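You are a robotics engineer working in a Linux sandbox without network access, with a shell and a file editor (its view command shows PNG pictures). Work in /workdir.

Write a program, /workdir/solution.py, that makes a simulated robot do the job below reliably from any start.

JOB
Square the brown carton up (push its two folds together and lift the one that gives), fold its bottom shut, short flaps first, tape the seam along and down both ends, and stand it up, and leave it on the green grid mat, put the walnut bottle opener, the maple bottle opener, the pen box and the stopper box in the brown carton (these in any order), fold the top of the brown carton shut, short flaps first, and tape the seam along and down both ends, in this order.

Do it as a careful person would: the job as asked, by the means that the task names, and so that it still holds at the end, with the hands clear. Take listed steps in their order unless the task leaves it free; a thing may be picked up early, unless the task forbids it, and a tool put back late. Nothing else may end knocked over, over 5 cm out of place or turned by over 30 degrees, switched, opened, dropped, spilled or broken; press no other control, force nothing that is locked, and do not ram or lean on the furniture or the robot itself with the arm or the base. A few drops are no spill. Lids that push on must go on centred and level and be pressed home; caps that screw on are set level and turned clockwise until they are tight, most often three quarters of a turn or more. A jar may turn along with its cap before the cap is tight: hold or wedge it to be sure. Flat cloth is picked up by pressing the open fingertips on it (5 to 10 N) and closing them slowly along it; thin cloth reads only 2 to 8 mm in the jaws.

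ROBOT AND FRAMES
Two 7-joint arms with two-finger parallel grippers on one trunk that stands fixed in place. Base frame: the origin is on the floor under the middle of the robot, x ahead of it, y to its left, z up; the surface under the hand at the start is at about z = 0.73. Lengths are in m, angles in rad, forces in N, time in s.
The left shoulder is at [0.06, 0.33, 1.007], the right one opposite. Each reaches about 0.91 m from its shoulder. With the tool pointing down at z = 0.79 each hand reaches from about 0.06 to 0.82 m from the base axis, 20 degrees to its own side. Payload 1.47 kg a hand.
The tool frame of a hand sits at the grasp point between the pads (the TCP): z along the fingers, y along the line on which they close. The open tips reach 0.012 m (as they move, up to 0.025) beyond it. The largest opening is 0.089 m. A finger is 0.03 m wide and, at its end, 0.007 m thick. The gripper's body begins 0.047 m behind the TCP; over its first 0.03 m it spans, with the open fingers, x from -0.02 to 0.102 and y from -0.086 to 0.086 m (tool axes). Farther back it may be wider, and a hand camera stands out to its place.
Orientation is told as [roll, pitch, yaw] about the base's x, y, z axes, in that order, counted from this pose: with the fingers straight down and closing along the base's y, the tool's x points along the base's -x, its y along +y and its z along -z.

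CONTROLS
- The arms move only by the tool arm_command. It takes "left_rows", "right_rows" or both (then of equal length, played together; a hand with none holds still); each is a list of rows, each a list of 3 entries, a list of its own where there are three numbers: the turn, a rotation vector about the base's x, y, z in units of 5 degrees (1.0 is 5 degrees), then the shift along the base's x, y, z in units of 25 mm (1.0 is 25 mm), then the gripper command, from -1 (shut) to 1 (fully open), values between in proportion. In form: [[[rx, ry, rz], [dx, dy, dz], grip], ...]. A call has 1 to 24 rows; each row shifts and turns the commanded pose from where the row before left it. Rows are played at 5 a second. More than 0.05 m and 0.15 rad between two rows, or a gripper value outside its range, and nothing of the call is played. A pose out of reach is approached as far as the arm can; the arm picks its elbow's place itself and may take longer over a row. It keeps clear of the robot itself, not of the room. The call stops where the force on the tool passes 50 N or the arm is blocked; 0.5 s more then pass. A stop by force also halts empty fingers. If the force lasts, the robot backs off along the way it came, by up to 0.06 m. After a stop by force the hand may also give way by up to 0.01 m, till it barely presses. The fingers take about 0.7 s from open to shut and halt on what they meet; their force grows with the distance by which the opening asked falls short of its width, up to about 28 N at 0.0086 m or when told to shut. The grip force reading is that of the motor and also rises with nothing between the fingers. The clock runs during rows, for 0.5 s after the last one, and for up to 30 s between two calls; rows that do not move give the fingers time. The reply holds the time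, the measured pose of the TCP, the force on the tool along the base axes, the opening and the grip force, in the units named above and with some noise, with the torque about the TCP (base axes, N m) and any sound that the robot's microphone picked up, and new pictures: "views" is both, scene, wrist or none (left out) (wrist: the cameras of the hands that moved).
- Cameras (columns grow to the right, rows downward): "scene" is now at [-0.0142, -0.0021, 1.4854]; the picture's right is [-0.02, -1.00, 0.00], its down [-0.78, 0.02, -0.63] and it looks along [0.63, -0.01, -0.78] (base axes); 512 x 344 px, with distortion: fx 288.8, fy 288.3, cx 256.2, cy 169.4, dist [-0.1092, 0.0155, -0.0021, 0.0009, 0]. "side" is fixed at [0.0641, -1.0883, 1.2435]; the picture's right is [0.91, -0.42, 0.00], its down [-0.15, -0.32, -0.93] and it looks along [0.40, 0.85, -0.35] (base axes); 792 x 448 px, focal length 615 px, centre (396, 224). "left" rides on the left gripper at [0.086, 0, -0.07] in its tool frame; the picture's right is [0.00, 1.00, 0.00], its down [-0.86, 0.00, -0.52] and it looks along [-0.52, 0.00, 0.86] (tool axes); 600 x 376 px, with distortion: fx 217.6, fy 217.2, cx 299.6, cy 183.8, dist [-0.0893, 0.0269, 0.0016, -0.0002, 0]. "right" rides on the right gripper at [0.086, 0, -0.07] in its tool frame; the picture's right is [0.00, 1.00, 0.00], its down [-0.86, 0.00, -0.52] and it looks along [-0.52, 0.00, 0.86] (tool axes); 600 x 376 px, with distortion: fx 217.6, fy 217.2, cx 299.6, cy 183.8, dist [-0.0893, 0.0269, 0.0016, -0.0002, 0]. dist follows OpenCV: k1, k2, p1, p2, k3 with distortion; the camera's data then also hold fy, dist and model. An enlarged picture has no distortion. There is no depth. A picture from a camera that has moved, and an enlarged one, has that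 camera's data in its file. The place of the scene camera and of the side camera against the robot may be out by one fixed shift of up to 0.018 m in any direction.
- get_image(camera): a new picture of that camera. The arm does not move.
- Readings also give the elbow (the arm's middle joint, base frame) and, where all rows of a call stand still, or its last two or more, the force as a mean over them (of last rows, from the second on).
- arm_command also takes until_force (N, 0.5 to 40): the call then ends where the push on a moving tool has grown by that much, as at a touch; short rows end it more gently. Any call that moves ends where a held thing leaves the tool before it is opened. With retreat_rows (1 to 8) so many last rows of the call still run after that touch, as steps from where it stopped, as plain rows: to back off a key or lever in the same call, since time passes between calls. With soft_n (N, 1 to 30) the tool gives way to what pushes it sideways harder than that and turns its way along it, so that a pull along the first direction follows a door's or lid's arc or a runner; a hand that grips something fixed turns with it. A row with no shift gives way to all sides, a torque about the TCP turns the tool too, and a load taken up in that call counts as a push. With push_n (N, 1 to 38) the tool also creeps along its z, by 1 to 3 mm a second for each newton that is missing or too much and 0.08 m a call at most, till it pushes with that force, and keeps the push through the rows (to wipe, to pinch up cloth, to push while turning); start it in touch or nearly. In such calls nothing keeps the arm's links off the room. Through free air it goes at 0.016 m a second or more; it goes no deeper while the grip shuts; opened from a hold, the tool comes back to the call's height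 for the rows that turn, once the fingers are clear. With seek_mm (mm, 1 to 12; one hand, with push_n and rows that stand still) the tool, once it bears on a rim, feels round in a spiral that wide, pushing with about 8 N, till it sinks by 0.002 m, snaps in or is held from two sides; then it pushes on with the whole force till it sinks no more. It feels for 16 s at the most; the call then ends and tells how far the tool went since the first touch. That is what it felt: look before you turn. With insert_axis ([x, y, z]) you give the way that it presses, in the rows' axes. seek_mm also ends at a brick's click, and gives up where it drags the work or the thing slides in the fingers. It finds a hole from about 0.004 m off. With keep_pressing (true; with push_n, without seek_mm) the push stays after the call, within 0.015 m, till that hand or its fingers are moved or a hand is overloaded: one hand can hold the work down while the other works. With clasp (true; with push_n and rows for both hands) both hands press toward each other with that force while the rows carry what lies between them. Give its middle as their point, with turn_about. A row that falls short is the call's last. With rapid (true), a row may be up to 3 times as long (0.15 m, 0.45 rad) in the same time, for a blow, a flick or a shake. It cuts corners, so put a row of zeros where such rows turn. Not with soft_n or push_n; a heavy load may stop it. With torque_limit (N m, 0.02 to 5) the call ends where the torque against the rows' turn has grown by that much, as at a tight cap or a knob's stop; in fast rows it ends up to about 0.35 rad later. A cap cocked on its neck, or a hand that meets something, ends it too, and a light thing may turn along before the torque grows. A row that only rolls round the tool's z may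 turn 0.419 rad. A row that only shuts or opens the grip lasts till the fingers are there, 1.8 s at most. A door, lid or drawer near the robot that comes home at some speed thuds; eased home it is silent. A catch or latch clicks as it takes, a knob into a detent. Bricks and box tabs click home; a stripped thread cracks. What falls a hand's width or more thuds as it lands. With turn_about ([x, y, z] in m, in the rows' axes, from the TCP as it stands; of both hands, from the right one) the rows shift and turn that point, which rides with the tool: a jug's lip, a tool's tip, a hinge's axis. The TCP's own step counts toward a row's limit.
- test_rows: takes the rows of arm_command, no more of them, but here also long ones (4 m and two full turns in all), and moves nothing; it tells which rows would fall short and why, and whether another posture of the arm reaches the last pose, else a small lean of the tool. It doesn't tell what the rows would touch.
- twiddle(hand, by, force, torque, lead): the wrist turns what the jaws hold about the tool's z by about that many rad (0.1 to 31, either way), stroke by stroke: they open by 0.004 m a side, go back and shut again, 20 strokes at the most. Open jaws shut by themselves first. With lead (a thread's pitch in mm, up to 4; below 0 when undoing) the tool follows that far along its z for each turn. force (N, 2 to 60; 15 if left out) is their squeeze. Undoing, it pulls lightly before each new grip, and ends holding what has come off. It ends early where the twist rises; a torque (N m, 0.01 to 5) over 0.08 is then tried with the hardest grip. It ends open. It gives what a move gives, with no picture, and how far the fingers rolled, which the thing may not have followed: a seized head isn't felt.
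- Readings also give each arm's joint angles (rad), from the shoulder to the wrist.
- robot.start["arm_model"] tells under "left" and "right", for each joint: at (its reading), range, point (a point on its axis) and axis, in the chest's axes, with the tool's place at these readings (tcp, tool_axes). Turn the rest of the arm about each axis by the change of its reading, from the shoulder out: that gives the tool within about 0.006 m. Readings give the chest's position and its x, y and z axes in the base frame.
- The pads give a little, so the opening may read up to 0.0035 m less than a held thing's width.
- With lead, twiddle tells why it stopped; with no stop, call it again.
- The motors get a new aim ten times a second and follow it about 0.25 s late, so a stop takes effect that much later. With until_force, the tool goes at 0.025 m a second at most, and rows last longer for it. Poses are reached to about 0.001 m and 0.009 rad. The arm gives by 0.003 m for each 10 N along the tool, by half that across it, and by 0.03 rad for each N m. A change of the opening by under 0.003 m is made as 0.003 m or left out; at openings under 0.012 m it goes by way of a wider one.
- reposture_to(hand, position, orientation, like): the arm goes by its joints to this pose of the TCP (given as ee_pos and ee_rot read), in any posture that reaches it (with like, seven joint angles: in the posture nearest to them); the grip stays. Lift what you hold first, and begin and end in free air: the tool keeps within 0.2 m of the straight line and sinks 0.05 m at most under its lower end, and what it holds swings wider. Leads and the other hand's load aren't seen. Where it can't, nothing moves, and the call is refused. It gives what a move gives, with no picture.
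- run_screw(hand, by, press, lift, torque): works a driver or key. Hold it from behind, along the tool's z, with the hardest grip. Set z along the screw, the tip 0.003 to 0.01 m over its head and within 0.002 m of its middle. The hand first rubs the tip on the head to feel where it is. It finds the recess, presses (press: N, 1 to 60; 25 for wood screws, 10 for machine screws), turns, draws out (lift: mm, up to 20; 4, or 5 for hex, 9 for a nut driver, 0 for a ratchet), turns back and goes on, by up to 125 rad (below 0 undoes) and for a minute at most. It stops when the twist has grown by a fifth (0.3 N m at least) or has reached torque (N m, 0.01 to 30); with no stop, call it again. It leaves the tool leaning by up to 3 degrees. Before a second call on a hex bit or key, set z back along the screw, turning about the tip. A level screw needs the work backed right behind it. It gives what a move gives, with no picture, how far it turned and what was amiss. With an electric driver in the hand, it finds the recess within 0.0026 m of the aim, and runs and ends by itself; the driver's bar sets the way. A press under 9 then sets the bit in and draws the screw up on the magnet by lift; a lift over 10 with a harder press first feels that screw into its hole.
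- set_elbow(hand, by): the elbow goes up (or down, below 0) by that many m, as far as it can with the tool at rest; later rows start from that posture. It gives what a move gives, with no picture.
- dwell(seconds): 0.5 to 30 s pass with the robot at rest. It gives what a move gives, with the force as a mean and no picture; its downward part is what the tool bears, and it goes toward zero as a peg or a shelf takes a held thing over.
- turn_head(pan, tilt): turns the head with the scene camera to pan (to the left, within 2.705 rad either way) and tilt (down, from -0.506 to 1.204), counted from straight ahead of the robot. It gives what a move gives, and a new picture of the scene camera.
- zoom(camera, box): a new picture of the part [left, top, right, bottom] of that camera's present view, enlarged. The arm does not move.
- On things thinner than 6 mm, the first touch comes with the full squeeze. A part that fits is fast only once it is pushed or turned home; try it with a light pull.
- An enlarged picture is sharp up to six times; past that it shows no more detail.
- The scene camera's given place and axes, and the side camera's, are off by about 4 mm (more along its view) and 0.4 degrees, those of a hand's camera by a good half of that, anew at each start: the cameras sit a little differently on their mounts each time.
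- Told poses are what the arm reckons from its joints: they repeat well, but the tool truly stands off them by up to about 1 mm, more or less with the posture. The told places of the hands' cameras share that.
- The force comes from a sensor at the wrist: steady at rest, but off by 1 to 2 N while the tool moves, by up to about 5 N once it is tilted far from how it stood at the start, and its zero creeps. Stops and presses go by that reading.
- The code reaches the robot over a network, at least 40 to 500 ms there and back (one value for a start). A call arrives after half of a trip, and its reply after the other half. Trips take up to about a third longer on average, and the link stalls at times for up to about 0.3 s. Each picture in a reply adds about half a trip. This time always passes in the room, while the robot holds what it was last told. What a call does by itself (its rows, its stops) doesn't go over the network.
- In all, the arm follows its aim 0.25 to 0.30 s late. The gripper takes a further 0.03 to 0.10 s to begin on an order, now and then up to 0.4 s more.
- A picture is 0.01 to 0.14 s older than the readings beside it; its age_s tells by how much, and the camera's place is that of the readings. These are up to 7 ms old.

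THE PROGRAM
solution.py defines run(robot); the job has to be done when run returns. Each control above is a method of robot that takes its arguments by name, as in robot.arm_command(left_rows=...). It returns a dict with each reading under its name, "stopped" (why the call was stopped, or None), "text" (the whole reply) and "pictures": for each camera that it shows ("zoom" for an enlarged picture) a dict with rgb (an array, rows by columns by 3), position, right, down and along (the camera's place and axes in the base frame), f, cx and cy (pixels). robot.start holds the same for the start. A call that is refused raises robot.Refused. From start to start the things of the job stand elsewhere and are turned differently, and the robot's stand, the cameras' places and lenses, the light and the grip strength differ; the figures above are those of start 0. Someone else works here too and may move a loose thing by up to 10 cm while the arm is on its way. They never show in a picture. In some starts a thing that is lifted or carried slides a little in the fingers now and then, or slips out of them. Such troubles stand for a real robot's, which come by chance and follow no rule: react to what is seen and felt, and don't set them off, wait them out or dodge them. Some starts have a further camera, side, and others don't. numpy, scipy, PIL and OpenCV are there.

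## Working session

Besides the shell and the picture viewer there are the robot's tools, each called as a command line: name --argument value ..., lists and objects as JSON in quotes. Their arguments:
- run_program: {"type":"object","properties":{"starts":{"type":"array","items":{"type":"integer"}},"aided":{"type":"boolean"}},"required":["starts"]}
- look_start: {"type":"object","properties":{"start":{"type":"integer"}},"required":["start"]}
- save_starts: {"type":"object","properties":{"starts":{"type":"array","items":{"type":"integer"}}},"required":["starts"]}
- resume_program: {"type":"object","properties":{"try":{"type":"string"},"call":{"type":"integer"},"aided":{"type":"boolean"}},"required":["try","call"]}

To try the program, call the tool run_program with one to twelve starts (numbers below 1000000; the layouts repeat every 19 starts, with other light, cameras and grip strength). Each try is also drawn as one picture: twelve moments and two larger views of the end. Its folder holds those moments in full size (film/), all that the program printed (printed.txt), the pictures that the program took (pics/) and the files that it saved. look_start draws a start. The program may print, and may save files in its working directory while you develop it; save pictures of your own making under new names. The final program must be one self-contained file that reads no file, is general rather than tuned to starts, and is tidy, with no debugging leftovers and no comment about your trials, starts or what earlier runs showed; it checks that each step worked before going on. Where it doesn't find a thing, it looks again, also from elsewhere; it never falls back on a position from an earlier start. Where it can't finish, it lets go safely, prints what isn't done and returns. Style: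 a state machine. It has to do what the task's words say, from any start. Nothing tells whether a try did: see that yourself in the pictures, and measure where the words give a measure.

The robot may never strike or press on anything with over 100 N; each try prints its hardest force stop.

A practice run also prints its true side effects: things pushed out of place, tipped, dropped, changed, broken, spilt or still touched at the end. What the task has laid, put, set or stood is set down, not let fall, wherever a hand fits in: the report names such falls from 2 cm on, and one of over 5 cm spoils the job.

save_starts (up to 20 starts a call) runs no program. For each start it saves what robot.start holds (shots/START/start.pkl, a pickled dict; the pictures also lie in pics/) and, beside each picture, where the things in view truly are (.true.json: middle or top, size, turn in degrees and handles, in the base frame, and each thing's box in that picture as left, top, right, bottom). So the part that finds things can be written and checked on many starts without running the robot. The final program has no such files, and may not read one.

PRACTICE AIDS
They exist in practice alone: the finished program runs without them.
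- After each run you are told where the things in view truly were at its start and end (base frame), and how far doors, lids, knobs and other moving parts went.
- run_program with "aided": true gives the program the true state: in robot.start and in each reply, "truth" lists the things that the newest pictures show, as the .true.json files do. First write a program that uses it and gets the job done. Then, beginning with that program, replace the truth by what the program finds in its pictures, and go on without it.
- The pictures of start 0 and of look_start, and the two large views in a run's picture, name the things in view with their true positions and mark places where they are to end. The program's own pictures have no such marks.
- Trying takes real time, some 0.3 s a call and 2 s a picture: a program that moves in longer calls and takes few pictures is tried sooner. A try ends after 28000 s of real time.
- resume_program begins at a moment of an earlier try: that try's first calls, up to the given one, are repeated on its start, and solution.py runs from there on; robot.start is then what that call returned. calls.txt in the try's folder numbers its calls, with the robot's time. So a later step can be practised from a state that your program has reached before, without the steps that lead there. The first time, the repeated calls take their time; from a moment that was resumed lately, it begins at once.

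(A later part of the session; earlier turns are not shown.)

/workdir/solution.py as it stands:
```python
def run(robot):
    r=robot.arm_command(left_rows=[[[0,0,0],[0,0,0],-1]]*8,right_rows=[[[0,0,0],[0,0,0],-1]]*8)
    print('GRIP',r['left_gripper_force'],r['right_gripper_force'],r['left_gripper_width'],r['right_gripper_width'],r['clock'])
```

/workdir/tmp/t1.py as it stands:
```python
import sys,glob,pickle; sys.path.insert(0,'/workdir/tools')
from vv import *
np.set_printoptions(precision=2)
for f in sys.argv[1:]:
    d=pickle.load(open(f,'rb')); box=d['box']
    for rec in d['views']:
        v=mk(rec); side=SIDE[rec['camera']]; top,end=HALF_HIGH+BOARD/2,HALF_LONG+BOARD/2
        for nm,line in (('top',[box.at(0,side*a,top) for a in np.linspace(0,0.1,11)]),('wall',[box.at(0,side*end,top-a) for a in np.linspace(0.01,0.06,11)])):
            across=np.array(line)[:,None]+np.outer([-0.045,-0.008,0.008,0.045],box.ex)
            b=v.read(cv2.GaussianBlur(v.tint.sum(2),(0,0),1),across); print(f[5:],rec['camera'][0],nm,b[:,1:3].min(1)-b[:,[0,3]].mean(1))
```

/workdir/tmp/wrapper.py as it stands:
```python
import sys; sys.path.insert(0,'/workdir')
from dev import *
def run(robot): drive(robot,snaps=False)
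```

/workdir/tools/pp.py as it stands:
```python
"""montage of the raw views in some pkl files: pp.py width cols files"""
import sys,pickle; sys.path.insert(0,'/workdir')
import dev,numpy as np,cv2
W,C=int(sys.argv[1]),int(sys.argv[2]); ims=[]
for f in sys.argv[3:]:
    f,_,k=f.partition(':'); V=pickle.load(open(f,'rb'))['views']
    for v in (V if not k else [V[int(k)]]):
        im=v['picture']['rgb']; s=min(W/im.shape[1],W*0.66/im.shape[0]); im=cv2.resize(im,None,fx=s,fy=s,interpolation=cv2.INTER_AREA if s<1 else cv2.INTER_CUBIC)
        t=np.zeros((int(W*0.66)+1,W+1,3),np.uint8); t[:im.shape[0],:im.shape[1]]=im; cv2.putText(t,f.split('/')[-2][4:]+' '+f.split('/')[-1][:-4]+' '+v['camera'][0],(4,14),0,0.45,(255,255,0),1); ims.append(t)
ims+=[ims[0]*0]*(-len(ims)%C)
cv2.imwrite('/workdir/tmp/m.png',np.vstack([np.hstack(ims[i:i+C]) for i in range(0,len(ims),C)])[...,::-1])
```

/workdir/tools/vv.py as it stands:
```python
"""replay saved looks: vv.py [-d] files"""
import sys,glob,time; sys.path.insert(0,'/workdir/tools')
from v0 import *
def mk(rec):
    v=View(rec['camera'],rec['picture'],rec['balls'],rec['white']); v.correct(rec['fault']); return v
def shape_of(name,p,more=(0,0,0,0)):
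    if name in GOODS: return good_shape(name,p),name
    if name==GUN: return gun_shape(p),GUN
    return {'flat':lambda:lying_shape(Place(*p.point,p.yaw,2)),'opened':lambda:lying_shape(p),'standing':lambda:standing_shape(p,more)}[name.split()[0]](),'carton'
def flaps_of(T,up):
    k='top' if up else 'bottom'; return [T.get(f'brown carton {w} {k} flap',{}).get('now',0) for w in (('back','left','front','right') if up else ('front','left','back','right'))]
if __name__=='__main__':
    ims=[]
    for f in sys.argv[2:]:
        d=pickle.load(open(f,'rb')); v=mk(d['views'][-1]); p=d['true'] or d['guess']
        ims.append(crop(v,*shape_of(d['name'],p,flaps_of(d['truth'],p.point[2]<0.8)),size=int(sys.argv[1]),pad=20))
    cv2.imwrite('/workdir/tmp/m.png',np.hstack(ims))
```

run_program --starts '[32,29,40,41,42,43]' --aided true

```text
start 32: the program ran to its end; ended at 3 s after 1 calls; force stops 0; side effects: none; picture: runs/056_start32/film.png
truly, at the start (base frame, m): brown carton middle [0.569, -0.078, 0.732], turned -110.0 degrees; green grid mat top [0.588, -0.11, 0.73], turned -90.0 degrees; walnut bottle opener middle [0.505, 0.165, 0.741], turned -121.0 degrees; brown carton inside top [0.529, -0.064, 0.808], turned -110.0 degrees; maple bottle opener middle [0.491, 0.307, 0.741], turned 119.0 degrees; pen box middle [0.669, 0.28, 0.743], turned -5.0 degrees; stopper box middle [0.789, 0.199, 0.749], turned 59.0 degrees; brown carton back bottom flap middle [0.436, -0.19, 0.741], turned to 0.0 degrees (shut 90.0, open 0.0); brown carton front bottom flap middle [0.488, -0.049, 0.732], turned to 0.0 degrees (shut 90.0, open 0.0); brown carton left bottom flap middle [0.503, -0.017, 0.738], turned to 0.0 degrees (shut 90.0, open 0.0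); brown carton back wall middle [0.518, -0.219, 0.741], turned to 178.0 degrees (shut 90.0, open 0.0); brown carton left wall middle [0.581, -0.045, 0.738], turned to 2.0 degrees (shut 90.0, open 0.0); brown carton back top flap middle [0.599, -0.248, 0.741], turned to 0.0 degrees (shut 90.0, open 0.0); brown carton front top flap middle [0.65, -0.108, 0.732], turned to 0.0 degrees (shut 90.0, open 0.0); brown carton left top flap middle [0.658, -0.073, 0.738], turned to 0.0 degrees (shut 90.0, open 0.0)
truly, at the end (base frame, m): brown carton middle [0.569, -0.078, 0.732], turned -110.0 degrees; green grid mat top [0.588, -0.11, 0.73], turned -90.0 degrees; walnut bottle opener middle [0.505, 0.165, 0.741], turned -121.0 degrees; brown carton inside top [0.529, -0.064, 0.808], turned -110.0 degrees; maple bottle opener middle [0.491, 0.307, 0.741], turned 119.0 degrees; pen box middle [0.669, 0.28, 0.743], turned -5.0 degrees; stopper box middle [0.789, 0.199, 0.749], turned 59.0 degrees; brown carton back bottom flap middle [0.436, -0.19, 0.741], turned to 0.0 degrees (shut 90.0, open 0.0); brown carton front bottom flap middle [0.488, -0.049, 0.732], turned to 0.0 degrees (shut 90.0, open 0.0); brown carton left bottom flap middle [0.503, -0.017, 0.738], turned to 0.0 degrees (shut 90.0, open 0.0); brown carton back wall middle [0.518, -0.219, 0.741], turned to 178.0 degrees (shut 90.0, open 0.0); brown carton left wall middle [0.581, -0.045, 0.738], turned to 2.0 degrees (shut 90.0, open 0.0); brown carton back top flap middle [0.599, -0.248, 0.741], turned to 0.0 degrees (shut 90.0, open 0.0); brown carton front top flap middle [0.65, -0.108, 0.732], turned to 0.0 degrees (shut 90.0, open 0.0); brown carton left top flap middle [0.658, -0.073, 0.738], turned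 to 0.0 degrees (shut 90.0, open 0.0)
truly, parts that move: brown carton back bottom flap turns from 90 (shut) to 0 (open) degrees: 0 at the start, 0 to 0 on the way, 0 at the end; brown carton front bottom flap turns from 90 (shut) to 0 (open) degrees: 0 at the start, 0 to 0 on the way, 0 at the end; brown carton left bottom flap turns from 90 (shut) to 0 (open) degrees: 0 at the start, 0 to 0 on the way, 0 at the end; brown carton back wall turns from 90 (shut) to 0 (open) degrees: 178 at the start, 178 to 178 on the way, 178 at the end; brown carton left wall turns from 90 (shut) to 0 (open) degrees: 2 at the start, 2 to 2 on the way, 2 at the end; brown carton back top flap turns from 90 (shut) to 0 (open) degrees: 0 at the start, 0 to 0 on the way, 0 at the end; brown carton front top flap turns from 90 (shut) to 0 (open) degrees: 0 at the start, 0 to 0 on the way, 0 at the end; brown carton left top flap turns from 90 (shut) to 0 (open) degrees: 0 at the start, 0 to 0 on the way, 0 at the end
GRIP 17.9 16.7 0.0 0.0 2.8

start 29: the program ran to its end; ended at 3 s after 1 calls; force stops 0; side effects: none; picture: runs/056_start29/film.png
truly, at the start (base frame, m): brown carton middle [0.488, 0.015, 0.732], turned -90.0 degrees; green grid mat top [0.488, -0.06, 0.73], turned -90.0 degrees; walnut bottle opener middle [0.431, 0.193, 0.741], turned 74.0 degrees; brown carton inside top [0.446, 0.015, 0.808], turned -90.0 degrees; maple bottle opener middle [0.408, 0.33, 0.741], turned 25.0 degrees; pen box middle [0.553, 0.255, 0.743], turned -180.0 degrees; stopper box middle [0.658, 0.238, 0.749], turned -25.0 degrees; brown carton back wall middle [0.488, -0.135, 0.741], turned to 178.0 degrees (shut 90.0, open 0.0); brown carton back top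 flap middle [0.574, -0.135, 0.741], turned to 0.0 degrees (shut 90.0, open 0.0); brown carton front top flap middle [0.574, 0.015, 0.732], turned to 0.0 degrees (shut 90.0, open 0.0); brown carton left wall middle [0.488, 0.05, 0.738], turned to 2.0 degrees (shut 90.0, open 0.0); brown carton left top flap middle [0.57, 0.05, 0.738], turned to 0.0 degrees (shut 90.0, open 0.0); brown carton back bottom flap middle [0.402, -0.135, 0.741], turned to 0.0 degrees (shut 90.0, open 0.0); brown carton front bottom flap middle [0.402, 0.015, 0.732], turned to 0.0 degrees (shut 90.0, open 0.0); brown carton left bottom flap middle [0.406, 0.05, 0.738], turned to 0.0 degrees (shut 90.0, open 0.0); carton leaflet middle [0.837, -0.08, 0.863], turned -90.0 degrees
truly, at the end (base frame, m): brown carton middle [0.488, 0.015, 0.732], turned -90.0 degrees; green grid mat top [0.488, -0.06, 0.73], turned -90.0 degrees; walnut bottle opener middle [0.431, 0.193, 0.741], turned 74.0 degrees; brown carton inside top [0.446, 0.015, 0.808], turned -90.0 degrees; maple bottle opener middle [0.408, 0.33, 0.741], turned 25.0 degrees; pen box middle [0.553, 0.255, 0.743], turned -180.0 degrees; stopper box middle [0.658, 0.238, 0.749], turned -25.0 degrees; brown carton back wall middle [0.488, -0.135, 0.741], turned to 178.0 degrees (shut 90.0, open 0.0); brown carton back top flap middle [0.574, -0.135, 0.741], turned to 0.0 degrees (shut 90.0, open 0.0); brown carton front top flap middle [0.574, 0.015, 0.732], turned to 0.0 degrees (shut 90.0, open 0.0); brown carton left wall middle [0.488, 0.05, 0.738], turned to 2.0 degrees (shut 90.0, open 0.0); brown carton left top flap middle [0.57, 0.05, 0.738], turned to 0.0 degrees (shut 90.0, open 0.0); brown carton back bottom flap middle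 [0.402, -0.135, 0.741], turned to 0.0 degrees (shut 90.0, open 0.0); brown carton front bottom flap middle [0.402, 0.015, 0.732], turned to 0.0 degrees (shut 90.0, open 0.0); brown carton left bottom flap middle [0.406, 0.05, 0.738], turned to 0.0 degrees (shut 90.0, open 0.0); carton leaflet middle [0.837, -0.08, 0.863], turned -90.0 degrees
truly, parts that move: brown carton back wall turns from 90 (shut) to 0 (open) degrees: 178 at the start, 178 to 178 on the way, 178 at the end; brown carton back top flap turns from 90 (shut) to 0 (open) degrees: 0 at the start, 0 to 0 on the way, 0 at the end; brown carton front top flap turns from 90 (shut) to 0 (open) degrees: 0 at the start, 0 to 0 on the way, 0 at the end; brown carton left wall turns from 90 (shut) to 0 (open) degrees: 2 at the start, 2 to 2 on the way, 2 at the end; brown carton left top flap turns from 90 (shut) to 0 (open) degrees: 0 at the start, 0 to 0 on the way, 0 at the end; brown carton back bottom flap turns from 90 (shut) to 0 (open) degrees: 0 at the start, 0 to 0 on the way, 0 at the end; brown carton front bottom flap turns from 90 (shut) to 0 (open) degrees: 0 at the start, 0 to 0 on the way, 0 at the end; brown carton left bottom flap turns from 90 (shut) to 0 (open) degrees: 0 at the start, 0 to 0 on the way, 0 at the end
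GRIP 22.8 22.3 0.0 0.0 2.8

start 40: the program ran to its end; ended at 3 s after 1 calls; force stops 0; side effects: none; picture: runs/056_start40/film.png
truly, at the start (base frame, m): brown carton middle [0.638, -0.185, 0.732], turned -90.0 degrees; green grid mat top [0.638, -0.26, 0.73], turned -90.0 degrees; walnut bottle opener middle [0.573, 0.005, 0.741], turned -90.0 degrees; brown carton inside top [0.596, -0.185, 0.808], turned -90.0 degrees; maple bottle opener middle [0.601, 0.136, 0.741], turned 178.0 degrees; pen box middle [0.745, 0.128, 0.743], turned 96.0 degrees; stopper box middle [0.705, -0.003, 0.749], turned 33.0 degrees; brown carton back bottom flap middle [0.552, -0.335, 0.741], turned to 0.0 degrees (shut 90.0, open 0.0); brown carton right bottom flap middle [0.556, -0.37, 0.734], turned to -0.0 degrees (shut 90.0, open 0.0); brown carton front bottom flap middle [0.552, -0.185, 0.732], turned to 0.0 degrees (shut 90.0, open 0.0); brown carton back wall middle [0.638, -0.335, 0.741], turned to 178.0 degrees (shut 90.0, open 0.0); brown carton left bottom flap middle [0.556, -0.15, 0.738], turned to 0.0 degrees (shut 90.0, open 0.0); brown carton right wall middle [0.638, -0.37, 0.734], turned to 2.0 degrees (shut 90.0, open 0.0); brown carton left wall middle [0.638, -0.15, 0.738], turned to 2.0 degrees (shut 90.0, open 0.0); brown carton back top flap middle [0.724, -0.335, 0.741], turned to 0.0 degrees (shut 90.0, open 0.0); brown carton right top flap middle [0.72, -0.37, 0.734], turned to -0.0 degrees (shut 90.0, open 0.0)
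truly, at the end (base frame, m): brown carton middle [0.638, -0.185, 0.732], turned -90.0 degrees; green grid mat top [0.638, -0.26, 0.73], turned -90.0 degrees; walnut bottle opener middle [0.573, 0.005, 0.741], turned -90.0 degrees; brown carton inside top [0.596, -0.185, 0.808], turned -90.0 degrees; maple bottle opener middle [0.601, 0.136, 0.741], turned 178.0 degrees; pen box middle [0.745, 0.128, 0.743], turned 96.0 degrees; stopper box middle [0.705, -0.003, 0.749], turned 33.0 degrees; brown carton back bottom flap middle [0.552, -0.335, 0.741], turned to 0.0 degrees (shut 90.0, open 0.0); brown carton right bottom flap middle [0.556, -0.37, 0.734], turned to -0.0 degrees (shut 90.0, open 0.0); brown carton front bottom flap middle [0.552, -0.185, 0.732], turned to 0.0 degrees (shut 90.0, open 0.0); brown carton back wall middle [0.638, -0.335, 0.741], turned to 178.0 degrees (shut 90.0, open 0.0); brown carton left bottom flap middle [0.556, -0.15, 0.738], turned to 0.0 degrees (shut 90.0, open 0.0); brown carton right wall middle [0.638, -0.37, 0.734], turned to 2.0 degrees (shut 90.0, open 0.0); brown carton left wall middle [0.638, -0.15, 0.738], turned to 2.0 degrees (shut 90.0, open 0.0); brown carton back top flap middle [0.724, -0.335, 0.741], turned to 0.0 degrees (shut 90.0, open 0.0); brown carton right top flap middle [0.72, -0.37, 0.734], turned to -0.0 degrees (shut 90.0, open 0.0)
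truly, parts that move: brown carton back bottom flap turns from 90 (shut) to 0 (open) degrees: 0 at the start, 0 to 0 on the way, 0 at the end; brown carton right bottom flap turns from 90 (shut) to 0 (open) degrees: -0 at the start, -0 to -0 on the way, -0 at the end; brown carton front bottom flap turns from 90 (shut) to 0 (open) degrees: 0 at the start, 0 to 0 on the way, 0 at the end; brown carton back wall turns from 90 (shut) to 0 (open) degrees: 178 at the start, 178 to 178 on the way, 178 at the end; brown carton left bottom flap turns from 90 (shut) to 0 (open) degrees: 0 at the start, 0 to 0 on the way, 0 at the end; brown carton right wall turns from 90 (shut) to 0 (open) degrees: 2 at the start, 2 to 2 on the way, 2 at the end; brown carton left wall turns from 90 (shut) to 0 (open) degrees: 2 at the start, 2 to 2 on the way, 2 at the end; brown carton back top flap turns from 90 (shut) to 0 (open) degrees: 0 at the start, 0 to 0 on the way, 0 at the end
GRIP 17.2 17.1 0.0 0.0 3.0

start 41: the program ran to its end; ended at 3 s after 1 calls; force stops 0; side effects: none; picture: runs/056_start41/film.png
truly, at the start (base frame, m): brown carton middle [0.53, -0.025, 0.732], turned -68.0 degrees; green grid mat top [0.538, -0.11, 0.73], turned -90.0 degrees; walnut bottle opener middle [0.499, 0.157, 0.741], turned -81.0 degrees; brown carton inside top [0.491, -0.041, 0.808], turned -68.0 degrees; maple bottle opener middle [0.472, 0.258, 0.741], turned -93.0 degrees; pen box middle [0.603, 0.205, 0.743], turned -180.0 degrees; stopper box middle [0.685, 0.183, 0.749], turned -121.0 degrees; brown carton back bottom flap middle [0.506, -0.196, 0.741], turned to 0.0 degrees (shut 90.0, open 0.0); brown carton front bottom flap middle [0.45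, -0.057, 0.732], turned to 0.0 degrees (shut 90.0, open 0.0); brown carton left bottom flap middle [0.441, -0.023, 0.738], turned to 0.0 degrees (shut 90.0, open 0.0); brown carton right bottom flap middle [0.522, -0.228, 0.734], turned to -0.0 degrees (shut 90.0, open 0.0); brown carton back wall middle [0.586, -0.164, 0.741], turned to 178.0 degrees (shut 90.0, open 0.0); brown carton left wall middle [0.517, 0.007, 0.738], turned to 2.0 degrees (shut 90.0, open 0.0); brown carton back top flap middle [0.666, -0.132, 0.741], turned to 0.0 degrees (shut 90.0, open 0.0); brown carton front top flap middle [0.61, 0.007, 0.732], turned to 0.0 degrees (shut 90.0, open 0.0); brown carton left top flap middle [0.594, 0.038, 0.738], turned to 0.0 degrees (shut 90.0, open 0.0)
truly, at the end (base frame, m): brown carton middle [0.53, -0.025, 0.732], turned -68.0 degrees; green grid mat top [0.538, -0.11, 0.73], turned -90.0 degrees; walnut bottle opener middle [0.499, 0.157, 0.741], turned -81.0 degrees; brown carton inside top [0.491, -0.041, 0.808], turned -68.0 degrees; maple bottle opener middle [0.472, 0.258, 0.741], turned -93.0 degrees; pen box middle [0.603, 0.205, 0.743], turned -180.0 degrees; stopper box middle [0.685, 0.183, 0.749], turned -121.0 degrees; brown carton back bottom flap middle [0.506, -0.196, 0.741], turned to 0.0 degrees (shut 90.0, open 0.0); brown carton front bottom flap middle [0.45, -0.057, 0.732], turned to 0.0 degrees (shut 90.0, open 0.0); brown carton left bottom flap middle [0.441, -0.023, 0.738], turned to 0.0 degrees (shut 90.0, open 0.0); brown carton right bottom flap middle [0.522, -0.228, 0.734], turned to -0.0 degrees (shut 90.0, open 0.0); brown carton back wall middle [0.586, -0.164, 0.741], turned to 178.0 degrees (shut 90.0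, open 0.0); brown carton left wall middle [0.517, 0.007, 0.738], turned to 2.0 degrees (shut 90.0, open 0.0); brown carton back top flap middle [0.666, -0.132, 0.741], turned to 0.0 degrees (shut 90.0, open 0.0); brown carton front top flap middle [0.61, 0.007, 0.732], turned to 0.0 degrees (shut 90.0, open 0.0); brown carton left top flap middle [0.594, 0.038, 0.738], turned to 0.0 degrees (shut 90.0, open 0.0)
truly, parts that move: brown carton back bottom flap turns from 90 (shut) to 0 (open) degrees: 0 at the start, 0 to 0 on the way, 0 at the end; brown carton front bottom flap turns from 90 (shut) to 0 (open) degrees: 0 at the start, 0 to 0 on the way, 0 at the end; brown carton left bottom flap turns from 90 (shut) to 0 (open) degrees: 0 at the start, 0 to 0 on the way, 0 at the end; brown carton right bottom flap turns from 90 (shut) to 0 (open) degrees: -0 at the start, -0 to -0 on the way, -0 at the end; brown carton back wall turns from 90 (shut) to 0 (open) degrees: 178 at the start, 178 to 178 on the way, 178 at the end; brown carton left wall turns from 90 (shut) to 0 (open) degrees: 2 at the start, 2 to 2 on the way, 2 at the end; brown carton back top flap turns from 90 (shut) to 0 (open) degrees: 0 at the start, 0 to 0 on the way, 0 at the end; brown carton front top flap turns from 90 (shut) to 0 (open) degrees: 0 at the start, 0 to 0 on the way, 0 at the end
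GRIP 20.0 22.9 0.0 0.0 2.9

start 42: the program ran to its end; ended at 3 s after 1 calls; force stops 0; side effects: none; picture: runs/056_start42/film.png
truly, at the start (base frame, m): brown carton middle [0.538, 0.015, 0.732], turned -90.0 degrees; green grid mat top [0.538, -0.06, 0.73], turned -90.0 degrees; walnut bottle opener middle [0.473, 0.205, 0.741], turned -90.0 degrees; brown carton inside top [0.496, 0.015, 0.808], turned -90.0 degrees; maple bottle opener middle [0.433, 0.366, 0.741], turned -88.0 degrees; pen box middle [0.603, 0.255, 0.743], turned -180.0 degrees; stopper box middle [0.693, 0.27, 0.749], turned -122.0 degrees; brown carton back bottom flap middle [0.452, -0.135, 0.741], turned to 0.0 degrees (shut 90.0, open 0.0); brown carton back wall middle [0.538, -0.135, 0.741], turned to 178.0 degrees (shut 90.0, open 0.0); brown carton right bottom flap middle [0.456, -0.17, 0.734], turned to -0.0 degrees (shut 90.0, open 0.0); brown carton right wall middle [0.538, -0.17, 0.734], turned to 2.0 degrees (shut 90.0, open 0.0); brown carton front bottom flap middle [0.452, 0.015, 0.732], turned to 0.0 degrees (shut 90.0, open 0.0); brown carton left bottom flap middle [0.456, 0.05, 0.738], turned to 0.0 degrees (shut 90.0, open 0.0); brown carton left wall middle [0.538, 0.05, 0.738], turned to 2.0 degrees (shut 90.0, open 0.0); brown carton back top flap middle [0.624, -0.135, 0.741], turned to 0.0 degrees (shut 90.0, open 0.0); brown carton right top flap middle [0.62, -0.17, 0.734], turned to -0.0 degrees (shut 90.0, open 0.0)
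truly, at the end (base frame, m): brown carton middle [0.538, 0.015, 0.732], turned -90.0 degrees; green grid mat top [0.538, -0.06, 0.73], turned -90.0 degrees; walnut bottle opener middle [0.473, 0.205, 0.741], turned -90.0 degrees; brown carton inside top [0.496, 0.015, 0.808], turned -90.0 degrees; maple bottle opener middle [0.433, 0.366, 0.741], turned -88.0 degrees; pen box middle [0.603, 0.255, 0.743], turned -180.0 degrees; stopper box middle [0.693, 0.27, 0.749], turned -122.0 degrees; brown carton back bottom flap middle [0.452, -0.135, 0.741], turned to 0.0 degrees (shut 90.0, open 0.0); brown carton back wall middle [0.538, -0.135, 0.741], turned to 178.0 degrees (shut 90.0, open 0.0); brown carton right bottom flap middle [0.456, -0.17, 0.734], turned to -0.0 degrees (shut 90.0, open 0.0); brown carton right wall middle [0.538, -0.17, 0.734], turned to 2.0 degrees (shut 90.0, open 0.0); brown carton front bottom flap middle [0.452, 0.015, 0.732], turned to 0.0 degrees (shut 90.0, open 0.0); brown carton left bottom flap middle [0.456, 0.05, 0.738], turned to 0.0 degrees (shut 90.0, open 0.0); brown carton left wall middle [0.538, 0.05, 0.738], turned to 2.0 degrees (shut 90.0, open 0.0); brown carton back top flap middle [0.624, -0.135, 0.741], turned to 0.0 degrees (shut 90.0, open 0.0); brown carton right top flap middle [0.62, -0.17, 0.734], turned to -0.0 degrees (shut 90.0, open 0.0)
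truly, parts that move: brown carton back bottom flap turns from 90 (shut) to 0 (open) degrees: 0 at the start, 0 to 0 on the way, 0 at the end; brown carton back wall turns from 90 (shut) to 0 (open) degrees: 178 at the start, 178 to 178 on the way, 178 at the end; brown carton right bottom flap turns from 90 (shut) to 0 (open) degrees: -0 at the start, -0 to -0 on the way, -0 at the end; brown carton right wall turns from 90 (shut) to 0 (open) degrees: 2 at the start, 2 to 2 on the way, 2 at the end; brown carton front bottom flap turns from 90 (shut) to 0 (open) degrees: 0 at the start, 0 to 0 on the way, 0 at the end; brown carton left bottom flap turns from 90 (shut) to 0 (open) degrees: 0 at the start, 0 to 0 on the way, 0 at the end; brown carton left wall turns from 90 (shut) to 0 (open) degrees: 2 at the start, 2 to 2 on the way, 2 at the end; brown carton back top flap turns from 90 (shut) to 0 (open) degrees: 0 at the start, 0 to 0 on the way, 0 at the end
GRIP 19.7 22.2 0.0 0.0 2.8

start 43: the program ran to its end; ended at 3 s after 1 calls; force stops 0; side effects: none; picture: runs/056_start43/film.png
truly, at the start (base frame, m): brown carton middle [0.538, -0.135, 0.732], turned -90.0 degrees; green grid mat top [0.538, -0.21, 0.73], turned -90.0 degrees; walnut bottle opener middle [0.45, 0.056, 0.741], turned 98.0 degrees; brown carton inside top [0.496, -0.135, 0.808], turned -90.0 degrees; maple bottle opener middle [0.453, 0.193, 0.741], turned -171.0 degrees; pen box middle [0.637, 0.089, 0.743], turned -74.0 degrees; stopper box middle [0.71, 0.175, 0.749], turned 7.0 degrees; brown carton back wall middle [0.538, -0.285, 0.741], turned to 178.0 degrees (shut 90.0, open 0.0); brown carton back top flap middle [0.624, -0.285, 0.741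], turned to 0.0 degrees (shut 90.0, open 0.0); brown carton back bottom flap middle [0.452, -0.285, 0.741], turned to 0.0 degrees (shut 90.0, open 0.0); brown carton left wall middle [0.538, -0.1, 0.738], turned to 2.0 degrees (shut 90.0, open 0.0); brown carton front top flap middle [0.624, -0.135, 0.732], turned to 0.0 degrees (shut 90.0, open 0.0); brown carton front bottom flap middle [0.452, -0.135, 0.732], turned to 0.0 degrees (shut 90.0, open 0.0); brown carton right bottom flap middle [0.456, -0.32, 0.734], turned to -0.0 degrees (shut 90.0, open 0.0); brown carton left top flap middle [0.62, -0.1, 0.738], turned to 0.0 degrees (shut 90.0, open 0.0); brown carton left bottom flap middle [0.456, -0.1, 0.738], turned to 0.0 degrees (shut 90.0, open 0.0)
truly, at the end (base frame, m): brown carton middle [0.538, -0.135, 0.732], turned -90.0 degrees; green grid mat top [0.538, -0.21, 0.73], turned -90.0 degrees; walnut bottle opener middle [0.45, 0.056, 0.741], turned 98.0 degrees; brown carton inside top [0.496, -0.135, 0.808], turned -90.0 degrees; maple bottle opener middle [0.453, 0.193, 0.741], turned -171.0 degrees; pen box middle [0.637, 0.089, 0.743], turned -74.0 degrees; stopper box middle [0.71, 0.175, 0.749], turned 7.0 degrees; brown carton back wall middle [0.538, -0.285, 0.741], turned to 178.0 degrees (shut 90.0, open 0.0); brown carton back top flap middle [0.624, -0.285, 0.741], turned to 0.0 degrees (shut 90.0, open 0.0); brown carton back bottom flap middle [0.452, -0.285, 0.741], turned to 0.0 degrees (shut 90.0, open 0.0); brown carton left wall middle [0.538, -0.1, 0.738], turned to 2.0 degrees (shut 90.0, open 0.0); brown carton front top flap middle [0.624, -0.135, 0.732], turned to 0.0 degrees (shut 90.0, open 0.0); brown carton front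 bottom flap middle [0.452, -0.135, 0.732], turned to 0.0 degrees (shut 90.0, open 0.0); brown carton right bottom flap middle [0.456, -0.32, 0.734], turned to -0.0 degrees (shut 90.0, open 0.0); brown carton left top flap middle [0.62, -0.1, 0.738], turned to 0.0 degrees (shut 90.0, open 0.0); brown carton left bottom flap middle [0.456, -0.1, 0.738], turned to 0.0 degrees (shut 90.0, open 0.0)
truly, parts that move: brown carton back wall turns from 90 (shut) to 0 (open) degrees: 178 at the start, 178 to 178 on the way, 178 at the end; brown carton back top flap turns from 90 (shut) to 0 (open) degrees: 0 at the start, 0 to 0 on the way, 0 at the end; brown carton back bottom flap turns from 90 (shut) to 0 (open) degrees: 0 at the start, 0 to 0 on the way, 0 at the end; brown carton left wall turns from 90 (shut) to 0 (open) degrees: 2 at the start, 2 to 2 on the way, 2 at the end; brown carton front top flap turns from 90 (shut) to 0 (open) degrees: 0 at the start, 0 to 0 on the way, 0 at the end; brown carton front bottom flap turns from 90 (shut) to 0 (open) degrees: 0 at the start, 0 to 0 on the way, 0 at the end; brown carton right bottom flap turns from 90 (shut) to 0 (open) degrees: -0 at the start, -0 to -0 on the way, -0 at the end; brown carton left top flap turns from 90 (shut) to 0 (open) degrees: 0 at the start, 0 to 0 on the way, 0 at the end
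GRIP 21.8 21.6 0.0 0.0 2.8
```

```bash
cd /workdir && cp tmp/wrapper.py solution.py && ls runs/054_start32 | grep -v pkl | head -30; ls runs/054_start32/p*_tape.pkl runs/054_start29/p*_tape.pkl; python3 tmp/t1.py runs/054_start32/p*_tape.pkl runs/054_start29/p*_tape.pkl; for r in runs/04[1-9]* runs/05[0-4]*; do [ -f $r/log.txt ] && { echo $r; grep -E "first_end|down_end" $r/log.txt | grep -oE "^[0-9]+ [a-z_]+:[0-9]+|heard.*" | tr '\n' ' ' | sed 's/first_end://g; s/down_end:/d/g; s/heard://g' | cut -c1-900; echo; }; done 2>/dev/null | grep -B1 rip | head -40
```

```text
calls.txt
film
film.png
log.txt
pics
printed.txt
s091_take_gun.json
s091_take_gun.png
s111_take_gun.json
s111_take_gun.png
s334_first_end.json
s334_first_end.png
s358_take_gun.json
s358_take_gun.png
s378_take_gun.json
s378_take_gun.png
solution.py
runs/054_start29/p175_tape.pkl
runs/054_start29/p178_tape.pkl
runs/054_start29/p489_tape.pkl
runs/054_start29/p492_tape.pkl
runs/054_start32/p177_tape.pkl
runs/054_start32/p180_tape.pkl
runs/054_start32/p446_tape.pkl
runs/054_start32/p449_tape.pkl
054_start32/p177_tape.pkl l top [0.8  0.8  0.8  0.8  0.79 0.81 0.79 0.81 0.81 0.84 0.79]
054_start32/p177_tape.pkl l wall [0.62 0.62 0.64 0.63 0.65 0.65 0.68 0.76 0.74 0.74 0.42]
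054_start32/p180_tape.pkl r top [0.43 0.46 0.48 0.51 0.54 0.56 0.59 0.59 0.6  0.59 0.59]
054_start32/p180_tape.pkl r wall [0.71 0.68 0.63 0.63 0.66 0.64 0.59 0.61 0.6  0.53 0.3 ]
054_start32/p446_tape.pkl l top [0.78 0.78 0.8  0.79 0.8  0.82 0.8  0.81 0.81 0.81 0.82]
054_start32/p446_tape.pkl l wall [0.8  0.77 0.78 0.79 0.8  0.81 0.83 0.84 0.84 0.83 0.82]
054_start32/p449_tape.pkl r top [0.45 0.47 0.49 0.51 0.55 0.58 0.61 0.62 0.62 0.62 0.61]
054_start32/p449_tape.pkl r wall [0.29 0.26 0.26 0.27 0.27 0.23 0.33 0.55 0.63 0.63 0.63]
054_start29/p175_tape.pkl l top [0.78 0.77 0.75 0.77 0.77 0.76 0.8  0.78 0.78 0.75 0.78]
054_start29/p175_tape.pkl l wall [0.59 0.6  0.64 0.62 0.61 0.69 0.68 0.71 0.76 0.77 0.45]
054_start29/p178_tape.pkl r top [0.44 0.47 0.49 0.51 0.52 0.54 0.57 0.58 0.59 0.6  0.62]
054_start29/p178_tape.pkl r wall [0.63 0.61 0.57 0.58 0.58 0.58 0.59 0.6  0.59 0.58 0.35]
054_start29/p489_tape.pkl l top [0.78 0.78 0.75 0.74 0.76 0.72 0.74 0.72 0.77 0.76 0.77]
054_start29/p489_tape.pkl l wall [0.81 0.81 0.83 0.82 0.82 0.81 0.85 0.81 0.9  0.88 0.84]
054_start29/p492_tape.pkl r top [0.41 0.44 0.46 0.49 0.54 0.56 0.58 0.59 0.59 0.61 0.62]
054_start29/p492_tape.pkl r wall [0.65 0.63 0.62 0.64 0.63 0.62 0.7  0.82 0.83 0.83 0.83]
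runs/041_start0
235 551 236 552 237 552 238 553 239 554 240 556 241 556 242 556  rip 243 556  snap, rip 244 558  snap, rip 245 558 246 558 247 561 248 561 249 561  rip 250 563  rip, rip 263 d588  rip 264 d590 265 d591 266 d593  snap, rip 267 d598  snap 
--
runs/045_start2
94 1004 95 1005 96 1005 97 1006 98 1007 99 1009 100 1009 101 1009 102 1009  rip 103 1011  rip 104 1011 105 1011 106 1014 107 1014 108 1014  rip 109 1016  rip, rip 120 d1041 121 d1043  rip 122 d1043 123 d1044  rip 124 d1046 125 d1046  snap 126 d1051 250 1004 251 1005 252 1005 253 1006 254 1007 255 1009 256 1009 257 1009 258 1009  rip 259 1011  rip 260 1011 261 1011 262 1014 263 1014 264 1014  rip 265 1016  rip, rip 
--
runs/048_start26
103 1141 104 1142 105 1144 106 1144 107 1144 108 1144  rip 109 1146  rip 110 1146 111 1146 112 1149 113 1149 114 1149  rip 115 1151  rip, rip 
--
runs/051_start29
99 1140 102 1142 103 1144 104 1144 105 1144 106 1146 107 1146 108 1146 109 1149 110 1149 111 1149 112 1149  rip 113 1151  rip 123 d1176 124 d1178  rip 125 d1178 126 d1179  rip 127 d1181 128 d1181  snap 129 d1186 
--
runs/054_start29
122 1262 124 1264 125 1265 126 1265 127 1265 128 1265  rip 129 1267  rip 130 1267 131 1267 132 1272 133 1272 134 1272 135 1272 136 1272 137 1272  rip 138 1276  rip, rip 149 d1303 150 d1305 151 d1305  rip 152 d1305 153 d1306  rip 154 d1309 155 d1309  snap 424 1262 426 1264 427 1265 428 1265 429 1265  rip 430 1265 431 1267  rip 432 1267 433 1267 434 1272 435 1272  rip 436 1272 437 1276  rip, rip 451 d1303 452 d1305  rip 453 d1306  rip 454 d1309 455 d1309  snap 
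--
runs/054_start32
131 1262 133 1264 134 1265 135 1265 136 1265 137 1265  rip 138 1267  rip 139 1267 140 1267 141 1272 142 1272 143 1272 144 1272  rip 145 1276  rip 156 d1303  rip 157 d1305 158 d1306  rip 159 d1309 160 d1309  snap 325 1262 327 1264 328 1265 329 1265 330 1265  rip 331 1265 332 1267 333 1267 334 1267 398 1262 400 1264 401 1265 402 1265 403 1265 404 1265 405 1265  rip 406 1267  rip 407 1267 408 1267 409 1272 410 1272 411 1272 412 1272 413 1272  rip 414 1276  rip, rip 424 d1303 425 d1305 426 d1305  rip 427 d1306  rip 428 d1309  snap, rip, snap, rip, snap, rip 
```

```bash
cd /workdir && python3 tools/pp.py 600 2 runs/054_start32/p446_tape.pkl runs/054_start32/p449_tape.pkl runs/054_start29/p489_tape.pkl runs/054_start29/p492_tape.pkl; D=runs/054_start32 W=200 tools/lg | sed -n '/^424 /,/^450 /p'
```

```text
424 down_end:1303 t899 l13N R[0.484 0.141 0.918] F[-0.3 1.0 -4.1] w22 
425 down_end:1305 t900 l12N R[0.484 0.139 0.918] F[-1.0 3.8 -3.8] w22 bb90 bt89 fb90 ft89 lb89? lt89 lw89? rb89? rt89 r7? c[0.621, -0.136, 0.78] y-78.0 t90 [sto at [565, -98, 756] y-70 t0]
426 down_end:1305 t901 l11N R[0.483 0.138 0.919] F[-1.2 5.3 -3.6] w22 bb90 bt89 fb90 ft89 lb89? lt89 lw89? rb89? rt89 r7? c[0.622, -0.136, 0.78] y-78.0 t90 heard: rip
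427 down_end:1306 t904 l11N R[0.484 0.138 0.884] F[-1.3 5.0 -3.6] w22  heard: rip
428 down_end:1309 t906 l11N R[0.493 0.093 0.936] F[-1.1 3.7 -4.0] w22 bb90 bt89 fb90 ft89 lb89? lt89 lw89? rb89? rt89 r7? c[0.622, -0.137, 0.78] y-78.0 t90 heard: snap, rip, snap, rip, snap, rip
== leave_seam
429 leave_seam:1320 t908 l11N R[0.484 0.141 0.986] F[-0.3 0.6 -4.2] w22 
430 leave_seam:1322 t909 L[0.554 -0.158 0.877] F[-0.4 0.1 -0.1] w45 r4N 
431 leave_seam:1323 t913 L[0.5 0.33 1.197] F[-0.7 -0.3 0.5] w45 r4N 
432 leave_seam:1325 t919 R[0.653 -0.557 1.061] F[-0.3 0.7 -4.2] w22  heard: snap
433 leave_seam:1325 t920 R[0.678 -0.592 1.09] F[-0.1 0.4 -4.4] w22 
== put_gun
434 put_gun:1331 t924 R[0.56 -0.457 0.98] F[-0.2 0.7 -4.0] w22 q[-0.2 0.2 -0.1 1.8 0.0 1.2 2.7] e[0.15 -0.35 1.29] 
435 put_gun:1332 t927 R[0.561 -0.456 0.781] F[-0.3 0.6 -4.1] w22 
436 put_gun:1333 t929 R[0.562 -0.456 0.762] F[0.4 0.7 -0.7] w22 
437 put_gun:1334 t931 R[0.561 -0.455 0.759] F[-0.2 0.6 -0.1] w50  [tape at [613, -431, 759] y9 t0]
438 put_gun:1335 t932 R[0.56 -0.456 0.83] F[-0.4 0.5 -0.5] w50 
439 find_gun_below:1230 t934 R[0.593 -0.433 0.909] F[-0.1 0.6 -0.3] w89 
   see tape gun right 1 q0.74 [] err [2.2 1.9] -0.1 sh90
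441 put_gun:1340 t935 R[0.561 -0.456 1.011] F[0.0 0.4 -0.6] w89 
== check_tape
   see standing carton scene 1 q0.92 [90, 90, 90, 90, 90] err [ 1.7 -2. ] 0.1 sh90
443 check_tape:1350 t938 L[0.467 0.048 0.991] F[0.0 0.4 0.1] w45 q[-0.7 0.2 1.3 1.9 -0.0 1.2 0.9] e[0.15 0.34 1.29] 
444 check_tape:1350 t940 L[0.51 0.032 0.93] F[-0.4 -0.2 0.4] w45 q[0.3 0.0 0.3 2.3 0.4 0.4 2.0] e[0.11 0.3 1.3] 
445 check_tape:1351 t941 L[0.51 0.031 0.93] F[-0.4 0.1 0.5] w89 
   tape left [1. 1.]
447 check_tape:1350 t944 R[0.587 -0.34 0.931] F[-0.2 0.5 -0.2] w89 q[-0.2 0.2 -0.0 2.0 0.6 1.0 0.9] e[0.17 -0.35 1.28] 
448 check_tape:1351 t945 R[0.587 -0.34 0.931] F[-0.2 0.5 0.0] w89 
   tape right [1. 1.]
450 check_tape:1353 t946 L[0.493 0.11 0.97] F[-0.6 0.2 0.6] w89 R[0.602 -0.419 0.969] F[-0.1 0.7 -0.3] w89 
```

View /workdir/tmp/m.png

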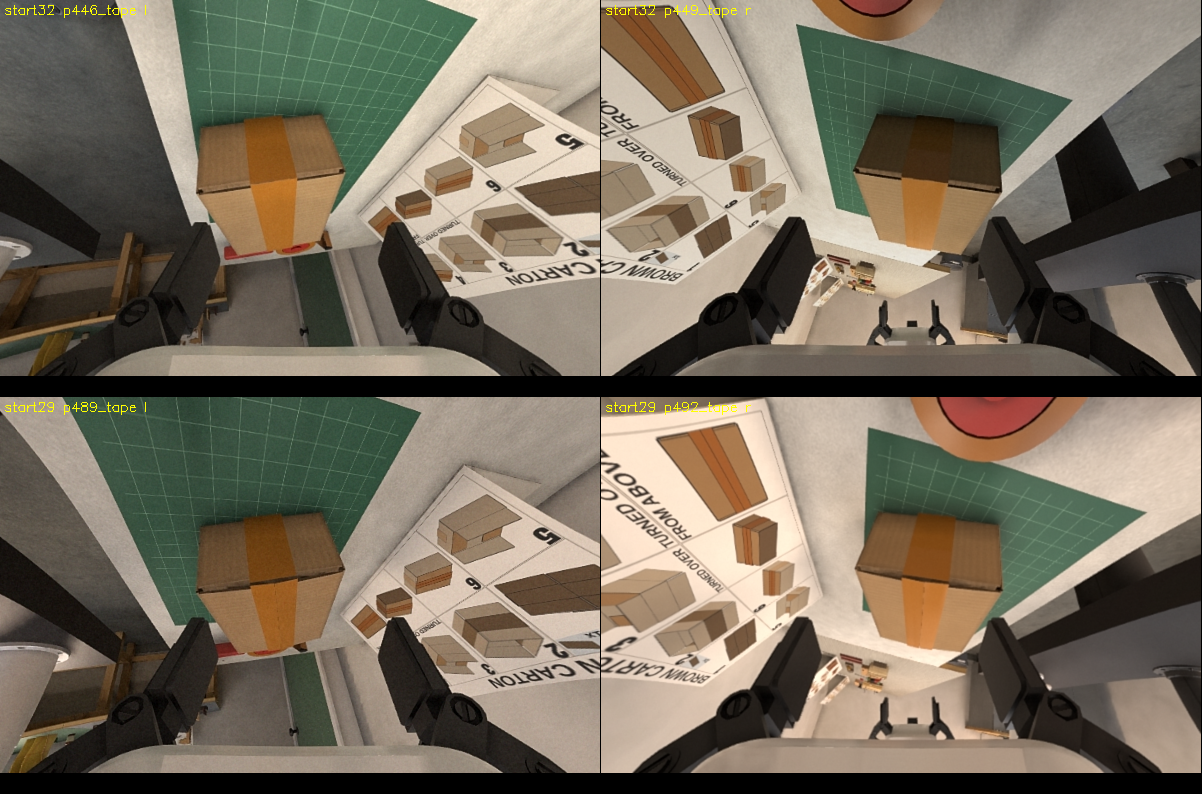

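View /workdir/runs/054_start32/s334_first_end.png

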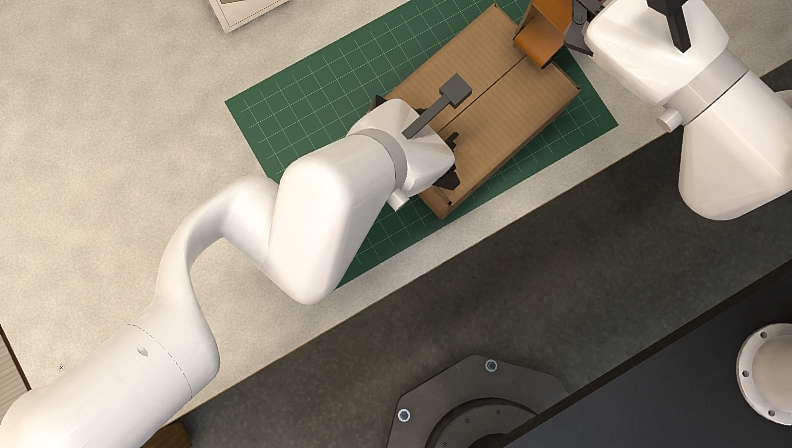

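```bash
cd /workdir && D=runs/054_start29 W=210 tools/lg | sed -n '/^421 /,/^470 /p'
```

```text
421 take_gun:1253 t844 l5N R[0.6 -0.55 1.0] F[0.3 -0.4 -4.0] w22  [pen at [512, -116, 793] y-160 t3]
422 take_gun:1254 t848 l5N R[0.678 -0.592 1.091] F[0.9 0.2 -3.6] w22 q[0.2 0.4 -0.7 2.1 -0.1 -0.7 1.1] e[0.21 -0.33 1.26] 
   hold [-56.  -17.   -0.9   0.9   0.2] true [-53.9  17.6   1.3] 1.0
== first_end
424 first_end:1262 t851 l5N R[0.584 -0.398 0.929] F[0.8 0.0 -3.4] w22 !J6=-1.65 
   hold [-56.2 -16.7  -0.8   1.    0.1] true [-54.3  17.4   0.9] 1.3
426 first_end:1264 t853 l5N R[0.58 -0.377 0.92] F[0.9 -0.4 -3.3] w22 !J6=-1.65 
427 first_end:1265 t854 l5N R[0.579 -0.372 0.92] F[0.8 -0.1 -3.5] w22 !J6=-1.66 
428 first_end:1265 t855 l5N R[0.578 -0.369 0.92] F[0.6 -1.0 -3.5] w22 !J6=-1.66 
429 first_end:1265 t856 l5N R[0.578 -0.367 0.92] F[1.2 -3.7 -3.3] w22 !J6=-1.65  heard: rip
430 first_end:1265 t858 l5N R[0.578 -0.366 0.92] F[1.4 -4.9 -3.1] w22 !J6=-1.65 
431 first_end:1267 t863 l6N R[0.564 -0.304 1.019] F[0.8 -0.5 -3.7] w22 !J6=-1.43  heard: rip
432 first_end:1267 t868 R[0.542 -0.197 1.047] F[1.0 -3.9 1.3] w22 bb89? bt83 fb90 ft82 lb89 lt89 lw89 rb89? rt89 r7? c[0.594, -0.074, 0.78] y-78.0 t90 [map at [516, -130, 748] y21 t3] [sto at [540, -33, 756] y-
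433 first_end:1267 t870 R[0.54 -0.19 1.047] F[0.9 -0.3 2.3] w22 bb89? bt84 fb90 ft84 lb89 lt89 lw89 rb89? rt89 r7? c[0.594, -0.074, 0.78] y-78.0 t90
434 first_end:1272 t871 R[0.54 -0.19 1.045] F[0.6 -0.3 1.8] w22 bb89? bt86 fb90 ft85 lb89 lt89 lw89 rb89? rt89 r7? c[0.594, -0.074, 0.78] y-78.0 t90
435 first_end:1272 t872 R[0.54 -0.19 1.045] F[0.1 -0.6 4.6] w22 bb89? bt86 fb90 ft86 lb89 lt89 lw89 rb89? rt89 r7? c[0.594, -0.074, 0.78] y-78.0 t90 heard: rip
436 first_end:1272 t874 R[0.54 -0.19 1.045] F[-0.3 -0.9 6.7] w22 
437 first_end:1276 t876 R[0.528 -0.136 1.044] F[0.6 -1.7 6.8] w22  heard: rip, rip
== seam
438 seam:1283 t878 L[0.505 -0.02 0.889] F[0.2 -0.3 -0.2] w40 r7N 
439 seam:1284 t882 L[0.55 0.33 1.199] F[-0.1 0.0 -0.4] w45 r7N 
440 seam:1286 t886 R[0.504 -0.026 1.032] F[0.6 -1.0 4.7] w22  heard: rip, rip
441 seam:1287 t887 R[0.504 -0.026 1.032] F[0.0 -0.6 8.8] w22 
442 seam:1286 t891 R[0.482 0.077 0.999] F[1.0 -0.7 4.7] w22 !J6=-1.42  heard: rip, rip, rip
443 seam:1287 t892 R[0.482 0.078 0.998] F[0.2 0.5 7.3] w22 !J6=-1.42 
444 seam:1286 t896 R[0.463 0.169 0.949] F[0.8 -1.0 4.4] w22 bb90 bt86 fb90 ft86 lb89 lt89 lw89 rb89? rt89? r7? c[0.594, -0.074, 0.78] y-78.0 t90 heard: rip, rip, rip
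445 seam:1287 t897 R[0.462 0.169 0.948] F[0.3 0.3 6.3] w22 
446 seam:1287 t898 R[0.462 0.17 0.948] F[0.1 0.5 6.1] w22 
447 seam:1287 t900 R[0.462 0.17 0.947] F[0.1 0.5 6.5] w22 
== last_end
448 last_end:1296 t906 L[0.526 -0.102 0.861] F[0.0 -0.5 2.5] w45 r6N 
449 last_end:1297 t907 L[0.526 -0.102 0.861] F[-1.8 1.3 7.1] w45 r6N 
450 last_end:1297 t909 L[0.527 -0.102 0.861] F[-4.0 3.6 13.2] w44 r6N 
== down_end
451 down_end:1303 t914 l14N R[0.455 0.199 0.919] F[0.1 1.9 -3.6] w22 
452 down_end:1305 t915 l13N R[0.455 0.197 0.92] F[0.0 4.2 -3.1] w22 bb90 bt86 fb90 ft86 lb89? lt89 lw89? rb89? rt89 r7? c[0.594, -0.075, 0.78] y-78.0 t90 heard: rip
453 down_end:1306 t917 l13N R[0.456 0.197 0.886] F[0.2 3.5 -3.1] w22  heard: rip
454 down_end:1309 t920 l12N R[0.465 0.152 0.939] F[0.1 2.4 -3.3] w22 !J6=-1.44 bb90 bt86 fb90 ft86 lb89? lt89 lw89? rb89? rt89 r7? c[0.595, -0.076, 0.78] y-78.0 t90
455 down_end:1309 t921 l12N R[0.47 0.128 0.957] F[-0.2 3.5 -3.5] w22 !J6=-1.46  heard: snap
== leave_seam
456 leave_seam:1320 t923 l12N R[0.455 0.204 0.987] F[0.7 0.2 -3.6] w22 
457 leave_seam:1322 t924 L[0.526 -0.101 0.878] F[-0.3 -0.3 -0.4] w45 r3N bb90 bt86 fb90 ft86 lb89? lt89 lw89? rb89? rt89 r7? c[0.594, -0.076, 0.78] y-78.0 t90 stopped in row 3 (left hand): the held thing left t
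458 leave_seam:1322 t925 L[0.527 -0.101 0.883] F[0.0 -0.2 -0.3] w45 r3N 
459 leave_seam:1323 t928 L[0.5 0.33 1.2] F[-0.2 0.0 -0.2] w45 r4N 
460 leave_seam:1325 t933 R[0.596 -0.457 1.027] F[0.7 -0.2 0.7] w0 !J6=-1.45  [tape in [-230, 138, 46]] heard: thud stopped in row 21 (right hand): the held thing left the tool; the commanded pose is now th
!! leave_seam: the tape gun slipped out of the right hand
== leave_seam
462 leave_seam:1325 t936 R[0.678 -0.591 1.091] F[0.7 0.0 1.1] w0  [tape at [642, -453, 759] y103 t0]
== review_gun
463 back_off:869 t937 R[0.678 -0.591 1.092] F[0.7 -0.2 0.7] w20 
464 back_off:874 t940 R[0.36 -0.56 1.12] F[0.4 -0.2 0.5] w20 q[0.0 -0.4 -0.5 1.9 -0.2 1.6 -0.5] e[-0.01 -0.36 1.29] 
   see tape gun scene 1 q0.84 [] err [-0.7  1.7] 0.3 sh90
== take_gun
466 take_gun:1237 t944 R[0.62 -0.5 1.049] F[0.8 0.0 0.2] w20 
467 take_gun:1238 t946 R[0.671 -0.501 0.921] F[0.8 -0.1 0.9] w20 q[-0.4 0.6 0.2 1.3 -0.1 1.2 1.1] e[0.26 -0.41 1.22] 
468 find_gun_below:1230 t948 R[0.646 -0.47 0.909] F[0.6 0.0 0.3] w89 
470 seek:105 t949 R[0.605 -0.47 0.948] F[0.4 0.0 0.1] w89 
```

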